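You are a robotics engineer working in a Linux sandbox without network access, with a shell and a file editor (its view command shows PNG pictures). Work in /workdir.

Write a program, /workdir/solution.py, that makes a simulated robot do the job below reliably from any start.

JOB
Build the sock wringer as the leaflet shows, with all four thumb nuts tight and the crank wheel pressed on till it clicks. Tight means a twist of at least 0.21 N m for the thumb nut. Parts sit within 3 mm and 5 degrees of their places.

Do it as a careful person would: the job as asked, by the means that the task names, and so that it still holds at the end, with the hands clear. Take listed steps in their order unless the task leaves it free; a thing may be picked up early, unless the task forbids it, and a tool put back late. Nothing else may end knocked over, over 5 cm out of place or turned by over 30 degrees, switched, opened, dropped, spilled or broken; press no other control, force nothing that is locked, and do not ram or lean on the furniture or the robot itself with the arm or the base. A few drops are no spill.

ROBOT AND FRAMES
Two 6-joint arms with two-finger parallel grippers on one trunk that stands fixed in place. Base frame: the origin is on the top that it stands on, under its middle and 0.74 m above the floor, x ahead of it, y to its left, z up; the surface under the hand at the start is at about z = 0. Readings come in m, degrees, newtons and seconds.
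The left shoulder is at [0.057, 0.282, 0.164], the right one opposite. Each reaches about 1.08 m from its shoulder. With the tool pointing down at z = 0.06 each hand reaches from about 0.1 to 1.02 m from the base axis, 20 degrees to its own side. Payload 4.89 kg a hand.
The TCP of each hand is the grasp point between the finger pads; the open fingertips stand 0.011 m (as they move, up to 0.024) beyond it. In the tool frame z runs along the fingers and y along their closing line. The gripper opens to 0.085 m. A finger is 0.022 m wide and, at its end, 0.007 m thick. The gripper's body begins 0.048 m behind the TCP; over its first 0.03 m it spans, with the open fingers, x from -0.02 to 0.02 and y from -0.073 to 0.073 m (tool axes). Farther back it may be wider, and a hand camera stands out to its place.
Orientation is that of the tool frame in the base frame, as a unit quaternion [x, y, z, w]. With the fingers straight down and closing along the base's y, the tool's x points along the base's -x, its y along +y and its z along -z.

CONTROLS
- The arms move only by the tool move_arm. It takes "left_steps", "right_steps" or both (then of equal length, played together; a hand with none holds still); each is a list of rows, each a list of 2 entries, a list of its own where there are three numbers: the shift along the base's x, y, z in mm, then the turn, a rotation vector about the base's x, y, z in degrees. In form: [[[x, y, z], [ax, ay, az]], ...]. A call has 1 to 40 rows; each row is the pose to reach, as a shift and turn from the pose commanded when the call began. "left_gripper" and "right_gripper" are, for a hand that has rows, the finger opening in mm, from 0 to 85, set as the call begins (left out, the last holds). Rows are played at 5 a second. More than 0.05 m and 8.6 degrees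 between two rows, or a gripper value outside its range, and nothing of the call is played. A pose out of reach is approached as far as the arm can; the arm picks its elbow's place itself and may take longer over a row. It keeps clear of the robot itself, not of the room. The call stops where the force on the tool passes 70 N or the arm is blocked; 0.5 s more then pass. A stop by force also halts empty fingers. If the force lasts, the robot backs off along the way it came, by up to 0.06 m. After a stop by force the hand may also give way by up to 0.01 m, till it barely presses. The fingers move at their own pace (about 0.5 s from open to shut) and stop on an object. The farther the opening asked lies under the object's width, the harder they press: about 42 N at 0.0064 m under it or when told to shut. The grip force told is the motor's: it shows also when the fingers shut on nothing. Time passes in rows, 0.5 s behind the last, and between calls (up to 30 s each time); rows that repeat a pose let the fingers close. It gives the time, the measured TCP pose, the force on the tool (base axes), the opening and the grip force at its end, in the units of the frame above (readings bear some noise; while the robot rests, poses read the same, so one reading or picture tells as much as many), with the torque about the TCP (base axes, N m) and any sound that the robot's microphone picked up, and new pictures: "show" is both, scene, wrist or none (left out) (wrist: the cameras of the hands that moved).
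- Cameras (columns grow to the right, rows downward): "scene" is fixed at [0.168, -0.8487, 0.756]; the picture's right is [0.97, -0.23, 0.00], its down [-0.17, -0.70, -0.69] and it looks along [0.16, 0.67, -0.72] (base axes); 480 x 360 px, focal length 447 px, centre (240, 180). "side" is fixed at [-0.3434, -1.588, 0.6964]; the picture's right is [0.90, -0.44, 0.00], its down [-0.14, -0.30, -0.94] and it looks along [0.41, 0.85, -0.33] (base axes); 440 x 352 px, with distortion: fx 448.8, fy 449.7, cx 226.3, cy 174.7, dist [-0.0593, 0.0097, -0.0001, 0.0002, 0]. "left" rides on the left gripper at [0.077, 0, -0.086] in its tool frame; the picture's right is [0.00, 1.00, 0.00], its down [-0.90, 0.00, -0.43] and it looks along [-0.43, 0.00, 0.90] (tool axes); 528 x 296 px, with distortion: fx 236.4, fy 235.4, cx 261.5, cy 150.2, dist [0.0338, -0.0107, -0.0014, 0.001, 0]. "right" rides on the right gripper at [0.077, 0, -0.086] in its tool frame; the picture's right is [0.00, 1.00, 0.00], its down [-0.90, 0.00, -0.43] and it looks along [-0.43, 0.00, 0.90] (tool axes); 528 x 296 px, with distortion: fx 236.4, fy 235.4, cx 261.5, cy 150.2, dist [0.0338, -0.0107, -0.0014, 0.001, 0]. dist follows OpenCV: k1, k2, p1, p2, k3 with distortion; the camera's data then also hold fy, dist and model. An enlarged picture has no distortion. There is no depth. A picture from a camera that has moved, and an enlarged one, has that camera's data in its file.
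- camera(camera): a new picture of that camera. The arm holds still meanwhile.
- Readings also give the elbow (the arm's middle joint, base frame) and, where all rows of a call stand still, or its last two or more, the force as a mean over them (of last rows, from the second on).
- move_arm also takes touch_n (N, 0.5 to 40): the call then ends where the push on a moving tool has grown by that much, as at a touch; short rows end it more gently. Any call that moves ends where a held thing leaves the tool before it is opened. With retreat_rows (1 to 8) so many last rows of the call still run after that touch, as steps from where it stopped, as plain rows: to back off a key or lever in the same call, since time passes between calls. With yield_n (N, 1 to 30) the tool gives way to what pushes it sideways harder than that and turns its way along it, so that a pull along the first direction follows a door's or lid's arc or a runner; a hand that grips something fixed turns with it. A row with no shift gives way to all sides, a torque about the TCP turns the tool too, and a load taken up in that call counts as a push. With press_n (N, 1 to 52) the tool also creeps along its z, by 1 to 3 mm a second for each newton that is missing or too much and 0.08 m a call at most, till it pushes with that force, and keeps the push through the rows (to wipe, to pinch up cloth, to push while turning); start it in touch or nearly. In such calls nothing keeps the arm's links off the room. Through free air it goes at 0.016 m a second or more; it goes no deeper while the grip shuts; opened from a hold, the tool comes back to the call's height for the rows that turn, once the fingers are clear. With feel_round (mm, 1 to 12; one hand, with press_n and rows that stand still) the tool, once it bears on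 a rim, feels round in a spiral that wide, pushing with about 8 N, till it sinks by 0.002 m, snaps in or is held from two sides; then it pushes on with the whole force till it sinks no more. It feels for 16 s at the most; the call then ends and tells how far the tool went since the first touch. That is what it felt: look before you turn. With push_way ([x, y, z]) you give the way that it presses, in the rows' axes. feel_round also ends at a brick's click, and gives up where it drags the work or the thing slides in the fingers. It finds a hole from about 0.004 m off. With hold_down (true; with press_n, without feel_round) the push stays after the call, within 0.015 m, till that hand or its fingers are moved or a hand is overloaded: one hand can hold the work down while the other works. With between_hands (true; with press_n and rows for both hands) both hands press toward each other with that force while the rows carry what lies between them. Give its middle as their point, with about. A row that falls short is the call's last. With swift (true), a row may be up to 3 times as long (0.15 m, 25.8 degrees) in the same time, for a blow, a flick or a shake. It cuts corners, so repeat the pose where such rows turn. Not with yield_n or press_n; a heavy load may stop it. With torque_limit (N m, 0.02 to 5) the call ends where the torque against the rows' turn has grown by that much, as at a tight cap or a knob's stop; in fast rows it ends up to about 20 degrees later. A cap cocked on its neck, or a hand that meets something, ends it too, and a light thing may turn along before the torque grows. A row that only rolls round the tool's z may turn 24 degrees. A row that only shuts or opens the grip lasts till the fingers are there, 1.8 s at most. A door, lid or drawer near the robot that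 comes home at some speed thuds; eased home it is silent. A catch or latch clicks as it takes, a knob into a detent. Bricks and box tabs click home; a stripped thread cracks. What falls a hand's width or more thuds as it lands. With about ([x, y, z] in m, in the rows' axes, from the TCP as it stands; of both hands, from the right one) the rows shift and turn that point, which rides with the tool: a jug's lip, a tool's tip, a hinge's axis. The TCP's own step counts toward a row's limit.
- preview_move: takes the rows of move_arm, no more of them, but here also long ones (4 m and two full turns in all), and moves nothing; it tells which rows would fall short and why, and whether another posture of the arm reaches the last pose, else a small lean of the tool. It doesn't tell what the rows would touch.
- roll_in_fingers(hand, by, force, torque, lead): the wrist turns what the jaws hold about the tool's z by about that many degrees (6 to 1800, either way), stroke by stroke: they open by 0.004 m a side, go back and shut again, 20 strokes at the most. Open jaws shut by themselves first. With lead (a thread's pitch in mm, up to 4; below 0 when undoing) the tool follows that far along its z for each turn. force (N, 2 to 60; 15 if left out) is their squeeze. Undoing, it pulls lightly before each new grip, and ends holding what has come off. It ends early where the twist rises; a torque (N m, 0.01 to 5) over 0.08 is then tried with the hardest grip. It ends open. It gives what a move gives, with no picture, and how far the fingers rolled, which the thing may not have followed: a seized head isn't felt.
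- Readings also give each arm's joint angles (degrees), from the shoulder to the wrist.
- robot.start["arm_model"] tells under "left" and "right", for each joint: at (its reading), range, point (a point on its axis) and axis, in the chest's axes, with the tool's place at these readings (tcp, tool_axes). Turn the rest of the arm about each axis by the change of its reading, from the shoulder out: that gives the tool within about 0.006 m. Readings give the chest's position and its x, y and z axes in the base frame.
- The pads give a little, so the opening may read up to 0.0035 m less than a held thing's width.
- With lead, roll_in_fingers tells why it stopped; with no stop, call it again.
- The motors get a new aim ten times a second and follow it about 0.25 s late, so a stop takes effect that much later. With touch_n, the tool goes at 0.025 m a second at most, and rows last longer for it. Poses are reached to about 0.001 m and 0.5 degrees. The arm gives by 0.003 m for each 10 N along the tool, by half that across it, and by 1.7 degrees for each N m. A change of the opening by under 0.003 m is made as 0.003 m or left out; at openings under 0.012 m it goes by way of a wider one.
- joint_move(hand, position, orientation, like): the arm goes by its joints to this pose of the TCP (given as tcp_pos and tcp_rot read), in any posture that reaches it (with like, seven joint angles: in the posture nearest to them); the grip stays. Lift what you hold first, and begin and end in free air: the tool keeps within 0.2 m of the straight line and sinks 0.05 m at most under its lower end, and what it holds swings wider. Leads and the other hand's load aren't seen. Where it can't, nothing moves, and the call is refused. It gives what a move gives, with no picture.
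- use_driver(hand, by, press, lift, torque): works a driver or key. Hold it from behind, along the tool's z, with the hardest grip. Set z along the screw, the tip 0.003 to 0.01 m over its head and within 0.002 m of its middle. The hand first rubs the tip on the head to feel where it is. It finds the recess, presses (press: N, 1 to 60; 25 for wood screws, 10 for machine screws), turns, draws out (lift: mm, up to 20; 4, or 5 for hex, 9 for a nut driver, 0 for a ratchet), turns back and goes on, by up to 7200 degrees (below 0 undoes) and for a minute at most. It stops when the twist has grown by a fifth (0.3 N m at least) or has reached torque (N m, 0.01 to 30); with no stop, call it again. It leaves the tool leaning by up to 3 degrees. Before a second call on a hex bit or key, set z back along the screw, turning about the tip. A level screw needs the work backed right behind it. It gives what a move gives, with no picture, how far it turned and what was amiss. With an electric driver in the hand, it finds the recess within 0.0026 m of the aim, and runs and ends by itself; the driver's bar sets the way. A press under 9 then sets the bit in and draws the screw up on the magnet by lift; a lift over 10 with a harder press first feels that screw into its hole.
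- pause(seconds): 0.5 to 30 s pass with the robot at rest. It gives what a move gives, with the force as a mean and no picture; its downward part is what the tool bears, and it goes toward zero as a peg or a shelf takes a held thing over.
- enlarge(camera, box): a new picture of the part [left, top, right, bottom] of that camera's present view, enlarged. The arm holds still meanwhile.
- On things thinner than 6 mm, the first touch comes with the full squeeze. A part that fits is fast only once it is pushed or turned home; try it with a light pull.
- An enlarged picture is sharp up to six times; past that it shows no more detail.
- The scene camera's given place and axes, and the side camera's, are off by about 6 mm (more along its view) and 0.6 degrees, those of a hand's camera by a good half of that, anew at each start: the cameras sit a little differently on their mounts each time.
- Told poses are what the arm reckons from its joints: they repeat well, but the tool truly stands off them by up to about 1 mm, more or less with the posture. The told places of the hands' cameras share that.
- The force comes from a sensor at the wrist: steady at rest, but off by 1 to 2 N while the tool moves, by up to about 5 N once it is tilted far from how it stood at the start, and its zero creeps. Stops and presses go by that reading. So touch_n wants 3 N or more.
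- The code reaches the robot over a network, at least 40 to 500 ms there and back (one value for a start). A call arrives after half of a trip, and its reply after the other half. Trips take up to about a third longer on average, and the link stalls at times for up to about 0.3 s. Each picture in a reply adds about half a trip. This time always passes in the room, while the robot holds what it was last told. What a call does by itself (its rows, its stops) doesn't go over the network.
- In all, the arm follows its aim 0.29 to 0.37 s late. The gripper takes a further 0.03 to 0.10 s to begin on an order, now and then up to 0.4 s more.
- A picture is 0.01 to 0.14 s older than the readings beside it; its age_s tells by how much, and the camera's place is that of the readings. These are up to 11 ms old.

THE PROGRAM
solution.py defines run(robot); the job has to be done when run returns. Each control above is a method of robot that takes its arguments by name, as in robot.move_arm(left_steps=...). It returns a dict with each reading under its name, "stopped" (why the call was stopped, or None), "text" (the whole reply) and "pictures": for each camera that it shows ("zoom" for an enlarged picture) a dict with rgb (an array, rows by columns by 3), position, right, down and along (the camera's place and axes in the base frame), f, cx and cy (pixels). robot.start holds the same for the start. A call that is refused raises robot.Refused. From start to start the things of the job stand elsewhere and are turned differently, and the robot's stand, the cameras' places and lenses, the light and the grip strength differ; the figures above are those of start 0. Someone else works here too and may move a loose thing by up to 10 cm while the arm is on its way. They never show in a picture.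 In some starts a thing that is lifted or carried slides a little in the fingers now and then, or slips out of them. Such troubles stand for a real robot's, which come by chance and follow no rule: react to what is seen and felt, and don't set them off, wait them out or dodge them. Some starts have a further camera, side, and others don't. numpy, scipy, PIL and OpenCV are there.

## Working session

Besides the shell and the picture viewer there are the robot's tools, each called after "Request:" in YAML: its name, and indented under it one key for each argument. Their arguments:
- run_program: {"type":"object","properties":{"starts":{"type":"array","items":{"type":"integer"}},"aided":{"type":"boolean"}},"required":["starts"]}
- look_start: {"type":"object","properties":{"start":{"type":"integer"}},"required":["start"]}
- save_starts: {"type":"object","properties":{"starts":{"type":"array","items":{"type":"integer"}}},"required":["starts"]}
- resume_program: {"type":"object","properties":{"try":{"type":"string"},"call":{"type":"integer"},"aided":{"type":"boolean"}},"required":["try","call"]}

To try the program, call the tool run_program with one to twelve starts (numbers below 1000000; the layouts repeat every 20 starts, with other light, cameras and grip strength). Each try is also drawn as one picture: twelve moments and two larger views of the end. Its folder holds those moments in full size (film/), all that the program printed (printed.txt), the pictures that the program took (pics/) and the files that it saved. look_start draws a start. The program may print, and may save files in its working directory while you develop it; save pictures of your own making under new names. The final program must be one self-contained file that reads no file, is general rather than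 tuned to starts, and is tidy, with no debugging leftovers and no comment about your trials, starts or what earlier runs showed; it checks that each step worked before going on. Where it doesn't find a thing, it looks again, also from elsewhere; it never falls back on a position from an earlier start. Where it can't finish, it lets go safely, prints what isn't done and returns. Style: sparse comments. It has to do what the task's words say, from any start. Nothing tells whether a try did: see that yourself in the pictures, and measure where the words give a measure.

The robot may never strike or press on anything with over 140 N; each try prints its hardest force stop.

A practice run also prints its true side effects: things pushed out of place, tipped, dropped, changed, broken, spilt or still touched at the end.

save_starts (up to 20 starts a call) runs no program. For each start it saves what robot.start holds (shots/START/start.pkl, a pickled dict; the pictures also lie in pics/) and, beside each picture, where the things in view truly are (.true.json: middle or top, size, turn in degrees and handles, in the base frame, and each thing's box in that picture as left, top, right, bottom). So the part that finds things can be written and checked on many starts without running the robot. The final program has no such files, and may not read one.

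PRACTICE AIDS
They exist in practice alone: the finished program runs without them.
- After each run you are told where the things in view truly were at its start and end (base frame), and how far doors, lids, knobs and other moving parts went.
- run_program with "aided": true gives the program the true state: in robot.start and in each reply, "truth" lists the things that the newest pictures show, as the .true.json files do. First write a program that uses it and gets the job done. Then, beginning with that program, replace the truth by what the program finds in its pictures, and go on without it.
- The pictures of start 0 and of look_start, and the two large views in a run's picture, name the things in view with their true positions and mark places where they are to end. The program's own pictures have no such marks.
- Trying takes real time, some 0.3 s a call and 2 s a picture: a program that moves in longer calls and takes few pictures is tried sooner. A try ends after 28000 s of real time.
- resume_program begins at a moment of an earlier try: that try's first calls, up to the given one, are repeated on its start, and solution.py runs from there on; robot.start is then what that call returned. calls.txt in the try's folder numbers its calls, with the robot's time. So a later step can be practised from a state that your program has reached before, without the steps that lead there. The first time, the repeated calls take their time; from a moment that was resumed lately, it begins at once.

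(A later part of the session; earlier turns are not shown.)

View /workdir/pics/a.png

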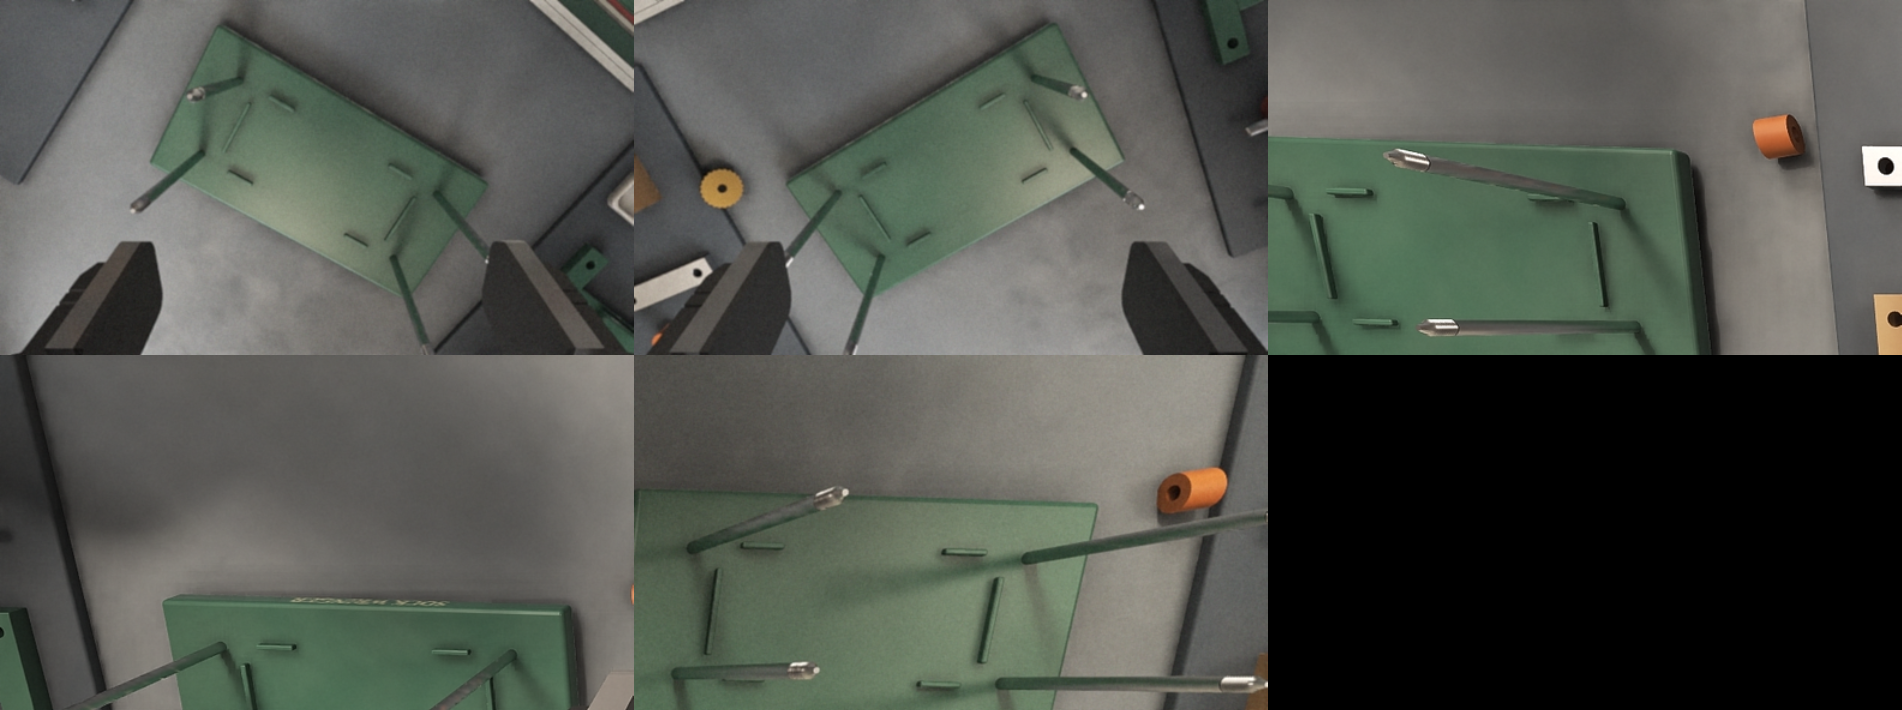

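```bash
cd /workdir; ls; ls dev src data runs; cat src/a_geometry.py
```

```text
data
dev
dump.py
pics
runs
shots
solution.py
src
start0
data:
mount0.pkl
survey0.pkl
survey1.pkl
survey10.pkl
survey11.pkl
survey12.pkl
survey13.pkl
survey14.pkl
survey15.pkl
survey16.pkl
survey17.pkl
survey18.pkl
survey19.pkl
survey2.pkl
survey3.pkl
survey4.pkl
survey5.pkl
survey6.pkl
survey7.pkl
survey8.pkl
survey9.pkl

dev:
explore_lib.py
lib.py
mont.py
mosaic.py
t1.py
t2.py

runs:
002_start0
003_start0
004_start0
005_start0
006_start0
006_start1
006_start2
006_start3
007_start10
007_start11
007_start12
007_start13
007_start14
007_start15
007_start4
007_start5
007_start6
007_start7
007_start8
007_start9
008_start16
008_start17
008_start18
008_start19
009_start0

src:
a_geometry.py
b_shapes.py
c_fit.py
"""Builds the sock wringer: finds each part by fitting its model to the hand cameras'
pictures, plans a clear grasp, sets the part in its place and checks that it sits."""
import itertools
from dataclasses import dataclass, field

import cv2
import numpy as np
from scipy import ndimage
from scipy.spatial.transform import Rotation

cv2.setNumThreads(1)

MM = 0.001
EX, EY, EZ = np.eye(3)


class Failure(Exception):
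    """A step did not work."""


# ---------------------------------------------------------------- poses

def unit(v):
    v = np.asarray(v, float)
    return v / np.maximum(np.linalg.norm(v, axis=-1, keepdims=True), 1e-12)


def pose(rot=None, at=(0, 0, 0)):
    T = np.eye(4)
    if rot is not None:
        T[:3, :3] = rot
    T[:3, 3] = at
    return T


def rotation(vector):
    return cv2.Rodrigues(np.asarray(vector, float))[0]


def rotvec(R):
    return Rotation.from_matrix(R[:3, :3]).as_rotvec()


def turn(axis, degrees):
    return pose(rotation(unit(axis) * np.radians(degrees)))


def shift(x=0.0, y=0.0, z=0.0):
    return pose(at=(x, y, z))


def inv(T):
    return pose(T[:3, :3].T, -T[:3, :3].T @ T[:3, 3])


def apply(T, points):
    return np.asarray(points) @ T[:3, :3].T + T[:3, 3]


def moved(T, by):
    return pose(T[:3, :3], T[:3, 3] + by)


def placed(T, at):
    return pose(T[:3, :3], at)


def nudged(T, step):
    """T shifted by step[:3] and turned about its own origin by step[3:]."""
    return pose(rotation(step[3:]) @ T[:3, :3], T[:3, 3] + step[:3])


def blend(A, B, t):
    return nudged(A, t * np.r_[B[:3, 3] - A[:3, 3], rotvec(B @ inv(A))])


def distance(A, B):
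    return float(np.linalg.norm(A[:3, 3] - B[:3, 3]))


def angle(a, b):
    return float(np.degrees(np.arccos(np.clip(unit(a) @ unit(b), -1, 1))))


def twist(A, B):
    trace = np.sum(A[:3, :3] * B[:3, :3])
    return float(np.degrees(np.arccos(np.clip((trace - 1) / 2, -1, 1))))


def heading(v):
    return float(np.degrees(np.arctan2(v[1], v[0])))


def aligning(a, b):
    """The least turn that takes direction a to direction b."""
    axis = np.cross(a, b)
    if np.linalg.norm(axis) < 1e-9:
        axis = np.cross(a, EX if abs(unit(a)[0]) < 0.9 else EY)
    return turn(axis, angle(a, b))


def frame(y, z, at=(0, 0, 0)):
    z = unit(z)
    y = unit(y - z * (z @ y))
    return pose(np.column_stack([np.cross(y, z), y, z]), at)


DOWN = frame(EY, -EZ)
```

```bash
cd /workdir; cat src/b_shapes.py src/c_fit.py dev/lib.py
```

```text
# ---------------------------------------------------------------- models of the parts

class Shape:
    """Boxes and upright cylinders, with the edges that show in a picture. Built in mm."""

    def __init__(self, step):
        self.step = step
        self.boxes, self.drums, self.outlines = [], [], []
        self.rows, self.skin_rows = [], []

    def line(self, a, b, n1, n2=None, weight=1.0, fillet=0.0):
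        a, b = np.array(a, float), np.array(b, float)
        count = max(2, round(np.linalg.norm(b - a) / self.step))
        n2 = n1 if n2 is None else n2
        for t in (np.arange(count) + 0.5) / count:
            self.rows.append([*(a + t * (b - a)) * MM, *unit(b - a), *n1, *n2, weight, fillet * MM])

    def ring(self, centre, radius, face, wall=True, weight=1.0, fillet=0.0):
        count = max(14, round(2 * np.pi * radius / self.step))
        for a in np.arange(count) * 2 * np.pi / count:
            out = np.array([np.cos(a), np.sin(a), 0])
            self.rows.append([*(centre + radius * out) * MM, *np.cross(EZ, out), *face * EZ,
                              *(out if wall else face * EZ), weight, fillet * MM])

    def box(self, centre, size, edges=True, skin=True, fillet=0.0):
        centre, half = np.array(centre, float), np.array(size, float) / 2
        self.boxes.append((centre * MM, half * MM))
        axes = np.eye(3)
        for i, j, k in ((0, 1, 2), (1, 2, 0), (2, 0, 1)):
            for s, t in itertools.product((-1, 1), repeat=2):
                mid = centre + s * half * axes[j] + t * half * axes[k]
                if edges:
                    run = (half[i] - fillet) * axes[i]
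                    self.line(mid - run, mid + run, s * axes[j], t * axes[k], fillet=fillet)
            if skin:
                for s, u, v in itertools.product((-1, 1), self.spread(half[j]), self.spread(half[k])):
                    point = centre + s * half * axes[i] + u * axes[j] + v * axes[k]
                    self.skin_rows.append([*point * MM, *s * axes[i]])

    def drum(self, x, y, z0, z1, radius, rims=(True, True), skin=True, sides=True, fillet=0.0):
        self.drums.append((np.array([x, y, (z0 + z1) / 2]) * MM, radius * MM, (z1 - z0) / 2 * MM))
        for z, face, drawn in ((z0, -1, rims[0]), (z1, 1, rims[1])):
            if drawn:
                self.ring(np.array([x, y, z]), radius, face, fillet=fillet)
        if sides:
            self.outline(x, y, z0 + fillet, z1 - fillet, radius, radius)
        if skin:
            for a in np.radians(np.arange(0, 360, 30)):
                out = np.array([np.cos(a), np.sin(a), 0])
                for z in self.spread((z1 - z0) / 2):
                    self.skin_rows.append([*([x, y, (z0 + z1) / 2 + z] + radius * out) * MM, *out])
                for (z, face), r in itertools.product(((z0, -1), (z1, 1)), (0.6, 0.8)):
                    self.skin_rows.append([*([x, y, z] + r * radius * out) * MM, *face * EZ])

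    def outline(self, x, y, z0, z1, r0, r1, weight=1.0):
        count = max(2, round((z1 - z0) / self.step))
        for t in (np.arange(count) + 0.5) / count:
            self.outlines.append([x * MM, y * MM, (z0 + t * (z1 - z0)) * MM, (r0 + t * (r1 - r0)) * MM,
                                  (r1 - r0) / (z1 - z0), weight])

    def holes(self, places, half_height, radius, weight=1.0):
        for (x, y), face in itertools.product(places, (-1, 1)):
            self.ring(np.array([x, y, face * half_height]), radius, face, wall=False, weight=weight)

    def spread(self, half):
        count = max(2, round(half / self.step))
        return ((np.arange(count) + 0.5) / count * 2 - 1) * half

    def done(self, spacing=3 * MM):
        self.rows = np.array(self.rows).reshape(-1, 14)
        self.outlines = np.array(self.outlines).reshape(-1, 6)
        skin = np.array(self.skin_rows).reshape(-1, 6)
        self.skin, self.skin_normals = skin[:, :3], skin[:, 3:]
        cloud = []
        for centre, half in self.boxes:
            grid = np.stack(np.meshgrid(*[np.linspace(-h, h, int(2 * h / spacing) + 2) for h in half]), -1)
            grid = grid.reshape(-1, 3)
            cloud.append(centre + grid[(np.abs(grid) > half - 1e-6).any(1)])
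        for centre, radius, half in self.drums:
            heights = np.linspace(-half, half, int(2 * half / spacing) + 2)
            radii = np.linspace(0, radius, int(radius / spacing) + 2)[:-1]
            for r, z in [(radius, z) for z in heights] + list(itertools.product(radii, (-half, half))):
                a = np.linspace(0, 2 * np.pi, int(2 * np.pi * r / spacing) + 2, endpoint=False)
                cloud.append(centre + np.column_stack([r * np.cos(a), r * np.sin(a), np.full(len(a), z)]))
        self.cloud = np.vstack(cloud)
        self.reach = np.linalg.norm(self.cloud, axis=1).max()
        return self

    def depth(self, points):
        """Signed distance of points (own frame) from the surface."""
        best = np.full(points.shape[:-1], np.inf)
        for centre, half in self.boxes:
            q = np.abs(points - centre) - half
            best = np.minimum(best, np.linalg.norm(np.maximum(q, 0), axis=-1) + np.minimum(q.max(-1), 0))
        for centre, radius, half in self.drums:
            p = points - centre
            r, z = np.hypot(p[..., 0], p[..., 1]) - radius, np.abs(p[..., 2]) - half
            best = np.minimum(best, np.hypot(np.maximum(r, 0), np.maximum(z, 0)) + np.minimum(np.maximum(r, z), 0))
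        return best

    def hides(self, points, eye, grow):
        """Which points (own frame) are hidden from the eye by this shape, grown by a margin."""
        ray = eye - points
        ray = np.where(np.abs(ray) < 1e-9, 1e-9, ray)
        hidden = np.zeros(len(points), bool)
        for centre, half in self.boxes:
            a, b = (centre - half - grow - points) / ray, (centre + half + grow - points) / ray
            hidden |= np.maximum(np.minimum(a, b).max(1), 0) < np.minimum(np.maximum(a, b).min(1), 1)
        for centre, radius, half in self.drums:
            p = points - centre
            qa = ray[:, 0] ** 2 + ray[:, 1] ** 2
            mid = -(p[:, 0] * ray[:, 0] + p[:, 1] * ray[:, 1]) / qa
            square = mid ** 2 - (p[:, 0] ** 2 + p[:, 1] ** 2 - (radius + grow) ** 2) / qa
            root = np.sqrt(np.maximum(square, 0))
            a, b = (-half - grow - p[:, 2]) / ray[:, 2], (half + grow - p[:, 2]) / ray[:, 2]
            near = np.maximum(np.maximum(np.minimum(a, b), mid - root), 0)
            hidden |= near < np.minimum(np.minimum(np.maximum(a, b), mid + root), 1)
        return hidden

    def edges(self, eye):
        """Points, tangents and weights of the edges seen from the eye, and the way out at the outline."""
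        rows = self.rows
        sight = unit(eye - rows[:, :3])
        f1, f2 = np.sum(sight * rows[:, 6:9], 1), np.sum(sight * rows[:, 9:12], 1)
        seen = np.maximum(f1, f2) > 0.06
        outer = np.minimum(f1, f2) < 0
        both = rows[:, 6:9] + rows[:, 9:12]
        out = unit(np.cross(rows[:, 3:6], sight))
        out *= (np.sign(np.sum(out * both, 1)) * outer)[:, None]
        points = rows[:, :3] + rows[:, 13:] * (np.where(outer[:, None], out, unit(both)) - both)
        weights = rows[:, 12] * np.where(outer | (rows[:, 13] < 0.6 * MM), 1, 0.15)
        # An inner edge right beside the outline can't be told from it.
        seen &= outer | (np.minimum(f1, f2) > 0.1)
        found = [np.column_stack([points, rows[:, 3:6], out, weights, rows[:, :3]])[seen]]
        lines = self.outlines
        if len(lines):
            away = eye - lines[:, :3]
            span = np.hypot(away[:, 0], away[:, 1])
            ratio = (lines[:, 3] + lines[:, 4] * away[:, 2]) / np.maximum(span, 1e-9)
            seen = (np.abs(ratio) < 0.9) & (span > 0.2 * np.abs(away[:, 2]))
            for side in (-1, 1):
                a = np.arctan2(away[:, 1], away[:, 0]) + side * np.arccos(np.clip(ratio, -1, 1))
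                out = np.column_stack([np.cos(a), np.sin(a), 0 * a])
                points = lines[:, :3] + lines[:, 3:4] * out
                found.append(np.column_stack([points, unit(EZ + lines[:, 4:5] * out), out, lines[:, 5], points])[seen])
        found = np.vstack(found)
        found = found[~self.hides(found[:, 10:], eye, -0.3 * MM)]
        return found[:, :3], found[:, 3:6], found[:, 6:9], found[:, 9]


STUD_X, STUD_Y, STUD_TOP, DECK = 80, 29, 139, 12


def make_base():
    s = Shape(5)
    s.box((0, 0, DECK / 2), (220, 110, DECK))
    for x, y in itertools.product((-STUD_X, STUD_X), (-STUD_Y, STUD_Y)):
        s.drum(x, y, DECK, STUD_TOP, 3, rims=(False, False), skin=False, sides=False)
        s.outline(x, y, DECK + 5, STUD_TOP - 8, 3, 3, 0.4)
    for x, y in itertools.product((-50, 50), (-31, 31)):
        s.box((x, y, DECK + 1.5), (20, 3, 3), edges=False, skin=False)
    return s.done()


def make_block():
    s = Shape(3)
    top = 18.5
    s.box((0, 0, -6), (80, 18, 25), edges=False)
    for side in (-1, 1):
        s.box((side * 23, 0, 0), (34, 18, 37), edges=False)
        for face in (-1, 1):
            y, out = face * 9, face * EY
            s.line((side * 6.5, y, top), (side * 40, y, top), out, EZ)
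            s.line((side * 40, y, -top), (side * 40, y, top), out, side * EX)
            s.line((side * 40, -9, face * top), (side * 40, 9, face * top), face * EZ, side * EX)
            s.line((0, y, -top), (side * 40, y, -top), out, -EZ)
            s.line((side * 4.4, y, top - 7.5), (side * 4.4, y, top - 2.5), out)
            for a, b in ((0, 45), (45, 90)):
                s.line(*[(side * 4.4 * np.sin(t), y, top - 7.5 - 4.4 * np.cos(t)) for t in np.radians([a, b])], out)
        s.line((side * 6.5, -9, top), (side * 6.5, 9, top), EZ, weight=0.5)
    s.holes([(-STUD_Y, 0), (STUD_Y, 0)], top, 3.6)
    return s.done()


def make_plate():
    s = Shape(3)
    s.box((0, 0, 0), (80, 18, 10))
    s.holes([(-STUD_Y, 0), (STUD_Y, 0)], 5, 3.6)
    return s.done()


def make_bush(radius, height, bore):
    s = Shape(2)
    s.drum(0, 0, -height / 2, height / 2, radius)
    s.holes([(0, 0)], height / 2, bore)
    return s.done()


def make_roller(driven):
    s = Shape(4)
    s.drum(0, 0, -69, 69, 18)
    s.drum(0, 0, -91, 107 if driven else 91, 4, rims=(False, False), skin=False)
    for z, face in ((-91, -1), (107 if driven else 91, 1)):
        s.ring(np.array([0, 0, z]), 3, face, weight=0.5)
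    if driven:
        s.drum(0, 0, 92, 95, 7, skin=False)
    return s.done()


def make_bridge():
    s = Shape(4)
    for side in (-1, 1):
        s.box((side * STUD_X, 0, 0), (18, 80, 10))
        for face in (-1, 1):
            s.line((-71, side * 11, face * 5), (71, side * 11, face * 5), side * EY, face * EZ)
    s.box((0, 0, 0), (150, 22, 10), edges=False)
    s.box((0, 0, 11), (100, 16, 12), edges=False)
    s.holes(list(itertools.product((-STUD_X, STUD_X), (-STUD_Y, STUD_Y))), 5, 3.6)
    return s.done()


def make_tray():
    s = Shape(4)
    s.box((0, 0, 0), (128, 56, 10), edges=False)
    for side, face in itertools.product((-1, 1), repeat=2):
        s.line((-58, side * 28, face * 5), (58, side * 28, face * 5), side * EY, face * EZ)
        s.line((side * 64, -22, face * 5), (side * 64, 22, face * 5), side * EX, face * EZ)
    return s.done()


def make_crank():
    s = Shape(3)
    s.drum(0, 0, -6, 6, 27)
    s.drum(0, 0, -20, -6, 10, rims=(True, False))
    s.drum(19, 0, 6, 28, 6, rims=(False, False), skin=False, sides=False)
    s.outline(19, 0, 6, 26, 5, 6.3)
    return s.done()


SHAPES = {
    "base": make_base(), "tray": make_tray(), "block": make_block(), "plate": make_plate(),
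    "lower roller": make_roller(False), "drive roller": make_roller(True), "bridge": make_bridge(),
    "spring": make_bush(9, 16, 3.6), "nut": make_bush(13.6, 15, 3.3), "crank": make_crank(),
}

# ---------------------------------------------------------------- pictures and model fitting

class View:
    """An undistorted picture with its camera; `covers` lists the (shape, pose) of the hand in it."""

    def __init__(self, picture, mount, covers=()):
        self.rgb = np.asarray(picture["rgb"])
        self.f, self.centre = float(picture["f"]), np.array([picture["cx"], picture["cy"]], float) - 0.5
        self.told = frame(np.array(picture["down"], float), picture["along"], picture["position"])
        self.pose = self.told @ mount
        self.covers = list(covers)
        self.blurs = {}

    @property
    def eye(self):
        return self.pose[:3, 3]

    def local(self, points):
        return (points - self.eye) @ self.pose[:3, :3]

    def pixels(self, local):
        return self.centre + self.f * local[..., :2] / np.maximum(local[..., 2:], 1e-3)

    def project(self, points):
        return self.pixels(self.local(points))

    def ground(self, pixels, height):
        rays = np.column_stack([(pixels - self.centre) / self.f, np.ones(len(pixels))]) @ self.pose[:3, :3].T
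        return self.eye + rays * ((height - self.eye[2]) / np.minimum(rays[:, 2], -1e-3))[:, None]

    def inside(self, pixels, margin=2):
        size = np.array(self.rgb.shape[1::-1])
        return ((pixels > margin) & (pixels < size - 1 - margin)).all(-1)

    def blurred(self, sigma):
        level = max(0, round(2 * np.log2(max(sigma, 0.7) / 0.7)))
        if level not in self.blurs:
            self.blurs[level] = cv2.GaussianBlur(self.rgb.astype(np.float32), (0, 0), 0.7 * 2 ** (level / 2))
        return self.blurs[level]

    def unhidden(self, points, others):
        keep = np.ones(len(points), bool)
        if not len(points):
            return keep
        middle = points.mean(0)
        size = np.linalg.norm(points - middle, axis=1).max()
        sight = self.eye - middle
        for shape, T in [*others, *self.covers]:
            along = np.clip((T[:3, 3] - middle) @ sight / (sight @ sight), 0, 1)
            if np.linalg.norm(middle + along * sight - T[:3, 3]) < size + shape.reach:
                back = inv(T)
                keep &= ~shape.hides(apply(back, points), apply(back, self.eye), 0.4 * MM)
        return keep

    def outline(self, shape, T, others=()):
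        """The visible edge points of a shape: own frame, pixel, normal in the picture, outward, weight."""
        own, tangents, out, weights = shape.edges(apply(inv(T), self.eye))
        points = apply(T, own)
        local = self.local(points)
        pixels = self.pixels(local)
        along = self.project(points + tangents @ T[:3, :3].T * MM) - pixels
        keep = (local[:, 2] > 0.02) & (np.linalg.norm(along, axis=1) > 0.15 * self.f * MM / np.abs(local[:, 2]))
        keep &= self.inside(pixels)
        keep[keep] = self.unhidden(points[keep], others)
        normals = unit(along[:, ::-1] * (1, -1))
        outward = np.sum((self.project(points + out @ T[:3, :3].T * MM) - pixels) * normals, 1)
        normals[outward < 0] *= -1
        return own[keep], pixels[keep], normals[keep], (np.abs(outward) > 1e-9)[keep], weights[keep]


def sample(image, pixels):
    flat = pixels.reshape(len(pixels), -1, 2).astype(np.float32)
    values = cv2.remap(image, flat[..., 0], flat[..., 1], cv2.INTER_LINEAR, borderMode=cv2.BORDER_REPLICATE)
    return values.reshape(pixels.shape[:-1] + image.shape[2:])


def find_edges(view, pixels, normals, reach):
    """For each point the offset along its normal to the likeliest edge, and that edge's strength (0..1)."""
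    step = max(0.6, reach / 7)
    count = max(3, int(np.ceil(reach / step))) + 2
    offsets = np.arange(-count, count + 1) * step
    tangents = normals[:, ::-1] * (1, -1)
    grid = (pixels[:, None, None] + offsets[None, :, None, None] * normals[:, None, None]
            + np.array([-1, 0, 1])[None, None, :, None] * max(1.5, step) * tangents[:, None, None])
    values = sample(view.blurred(0.8 * step), grid)
    profile = values.mean(2)
    slope = np.linalg.norm(profile[:, 2:] - profile[:, :-2], axis=-1) / max(1.0, 1.6 * min(step, 1.0))
    across = np.linalg.norm(values[:, 1:-1, 2] - values[:, 1:-1, 0], axis=-1) * step / max(1.5, step)
    floor = 2.0 + 0.035 * profile[:, 1:-1].mean(-1)
    strength = slope ** 2 / (slope ** 2 + floor ** 2 + 2 * across ** 2)
    before, here, after = slope[:, :-2], slope[:, 1:-1], slope[:, 2:]
    peaks = (here >= before) & (here > after)
    nearness = np.exp(-0.5 * (offsets[2:-2] / max(0.8 * reach, 1.5)) ** 2)
    merit = peaks * strength[:, 1:-1] * (here + 1) ** 0.3 * nearness
    rows, best = np.arange(len(pixels)), merit.argmax(1)
    a, b, c = before[rows, best], here[rows, best], after[rows, best]
    fine = np.clip(0.5 * (a - c) / np.minimum(a - 2 * b + c, -1e-6), -0.5, 0.5)
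    return offsets[2:-2][best] + fine * step, strength[:, 1:-1][rows, best] * peaks[rows, best]


def match(view, shape, T, others, reach):
    """Pairs the shape's edge points with edges of the picture, at most `reach` metres off."""
    own, pixels, normals, _, weights = view.outline(shape, T, others)
    if len(own) < 4:
        return None
    scale = view.f / np.median(view.local(apply(T, own))[:, 2])
    offsets, strength = find_edges(view, pixels, normals, reach * scale)
    return dict(view=view, own=own, normals=normals, goal=np.sum(pixels * normals, 1) + offsets,
                strength=strength, weights=weights, scale=scale)


def misfit(m, T):
    """Residuals (m) of a match, with their slopes for a nudge of the shape and of the camera."""
    view = m["view"]
    points = apply(T, m["own"])
    local = view.local(points)
    residuals = (np.sum(view.pixels(local) * m["normals"], 1) - m["goal"]) / m["scale"]
    g = np.column_stack([m["normals"], -np.sum(m["normals"] * local[:, :2], 1) / local[:, 2]])
    g *= view.f / local[:, 2:] / m["scale"]
    world = g @ view.pose[:3, :3].T
    return residuals, np.hstack([world, np.cross(points - T[:3, 3], world)]), -np.hstack([g, np.cross(local, g)])


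def trust(m, residuals, reach):
    spread = max(0.35 * reach, 0.7 / m["scale"])
    noise = 0.1 * MM + 0.6 / m["scale"]
    return m["weights"] * m["strength"] / (1 + (residuals / spread) ** 2) ** 2 / noise ** 2


@dataclass
class Fit:
    pose: np.ndarray
    support: float = 0.0
    count: int = 0
    colour: float = 0.0

    @property
    def score(self):
        return self.support + 0.6 * self.colour


def stiffness(shifts, turns, axes=None):
    """A prior's weights from its spreads (mm, degrees) along the given axes."""
    spread = np.r_[np.broadcast_to(shifts, 3) * MM, np.radians(np.broadcast_to(turns, 3))]
    basis = np.kron(np.eye(2), np.eye(3) if axes is None else axes[:3, :3])
    return basis @ np.diag(spread ** -2.0) @ basis.T


LOOSE = stiffness(3, 8)
FLAT = stiffness((5, 5, 0.2), (0.02, 0.02, 5))


def fit(shape, start, views, others=(), reaches=(3, 2, 1.2, 0.7, 0.5), prior=LOOSE, anchor=None):
    """Draws the shape's pose to the edges in the views, from coarse to fine."""
    T = start
    anchor = start if anchor is None else anchor
    for reach in np.array(reaches) * MM:
        matches = [m for m in (match(v, shape, T, others, reach) for v in views) if m]
        for _ in range(3):
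            H, b = prior.copy(), prior @ np.r_[T[:3, 3] - anchor[:3, 3], rotvec(T @ inv(anchor))]
            for m in matches:
                residuals, J, _ = misfit(m, T)
                weighted = J.T * trust(m, residuals, reach)
                H += weighted @ J
                b += weighted @ residuals
            T = nudged(T, -np.linalg.solve(H, b))
    return judge(shape, T, views, others)


def judge(shape, T, views, others=()):
    """The share of the shape's visible edges that the pictures bear out."""
    good = total = count = 0
    for view in views:
        m = match(view, shape, T, others, 0.8 * MM)
        if m:
            residuals = misfit(m, T)[0]
            slack = 0.25 * MM + 0.5 / m["scale"]
            good += np.sum(m["weights"] * m["strength"] * np.exp(-0.5 * (residuals / slack) ** 2))
            total += m["weights"].sum()
            count += len(residuals)
    return Fit(T, good / max(total, 8.0), count)


def calibrate(base, views, others=()):
    """The camera's true seat on its mount, and the base's pose, from views of the base."""
    mount, T = np.eye(4), base
    loose = stiffness(4, 0.5)
    for reach in np.array([7, 6, 5, 4, 3, 2, 1.2, 0.8, 0.6, 0.5]) * MM:
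        for view in views:
            view.pose = view.told @ mount
        matches = [m for m in (match(v, SHAPES["base"], T, others, reach) for v in views) if m]
        for _ in range(3):
            H, b = np.zeros((12, 12)), np.zeros(12)
            H[:6, :6], H[6:, 6:] = stiffness((20, 20, 0.02), (0.01, 0.01, 5)), loose
            b[:6] = H[:6, :6] @ np.r_[T[:3, 3] - base[:3, 3], rotvec(T @ inv(base))]
            b[6:] = loose @ np.r_[mount[:3, 3], rotvec(mount)]
            for m in matches:
                residuals, J, C = misfit(m, T)
                J = np.hstack([J, C])
                weighted = J.T * trust(m, residuals, reach) * 0.2
                H += weighted @ J
                b += weighted @ residuals
            step = -np.linalg.solve(H, b)
            T, mount = nudged(T, step[:6]), mount @ nudged(np.eye(4), step[6:])
            for view in views:
                view.pose = view.told @ mount
    return mount, judge(SHAPES["base"], T, views, others)

import glob,pickle,os,sys,time
os.environ.setdefault('OMP_NUM_THREADS','1');os.environ.setdefault('OPENBLAS_NUM_THREADS','1')
for _f in sorted(glob.glob('/workdir/src/*.py')): exec(compile(open(_f).read(),_f,'exec'))
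from PIL import Image
np.set_printoptions(precision=4,suppress=True,linewidth=160)
def load(f): return pickle.load(open(f,'rb'))
def draw(view,items,scale=2,others=(),crop=None,gamma=0.8):
    im=cv2.resize(view.rgb,None,fx=scale,fy=scale,interpolation=cv2.INTER_CUBIC)
    im=(255*(im/255.)**gamma).astype('u1')
    for it in items:
        shape,T=it[:2]; col=it[2] if len(it)>2 else (0,255,255)
        _,px,n,o,w=view.outline(shape,T,[o for o in others if o[1] is not T])
        for p,nn in zip(px,n):
            q=(p+0.5)*scale-0.5; t=np.array([nn[1],-nn[0]])*1.5
            cv2.line(im,tuple(((q-t)*16).astype(int)),tuple(((q+t)*16).astype(int)),col,1,cv2.LINE_AA,4)
    return im
def sheet(ims,out,cols=2,labels=None):
    w=max(i.shape[1] for i in ims);h=max(i.shape[0] for i in ims)
    W=np.zeros((h*((len(ims)+cols-1)//cols),w*cols,3),'u1')
    for k,im in enumerate(ims):
        im=np.ascontiguousarray(im)
        if labels: cv2.putText(im,str(labels[k]),(3,14),0,0.5,(255,255,0),1,cv2.LINE_AA)
        W[(k//cols)*h:(k//cols)*h+im.shape[0],(k%cols)*w:(k%cols)*w+im.shape[1]]=im
    Image.fromarray(W).save(out)
def show(T): return '%s ypr%s'%(np.round(T[:3,3]*1000,2),np.round(Rotation.from_matrix(T[:3,:3]).as_euler('ZYX',degrees=True),2))
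```

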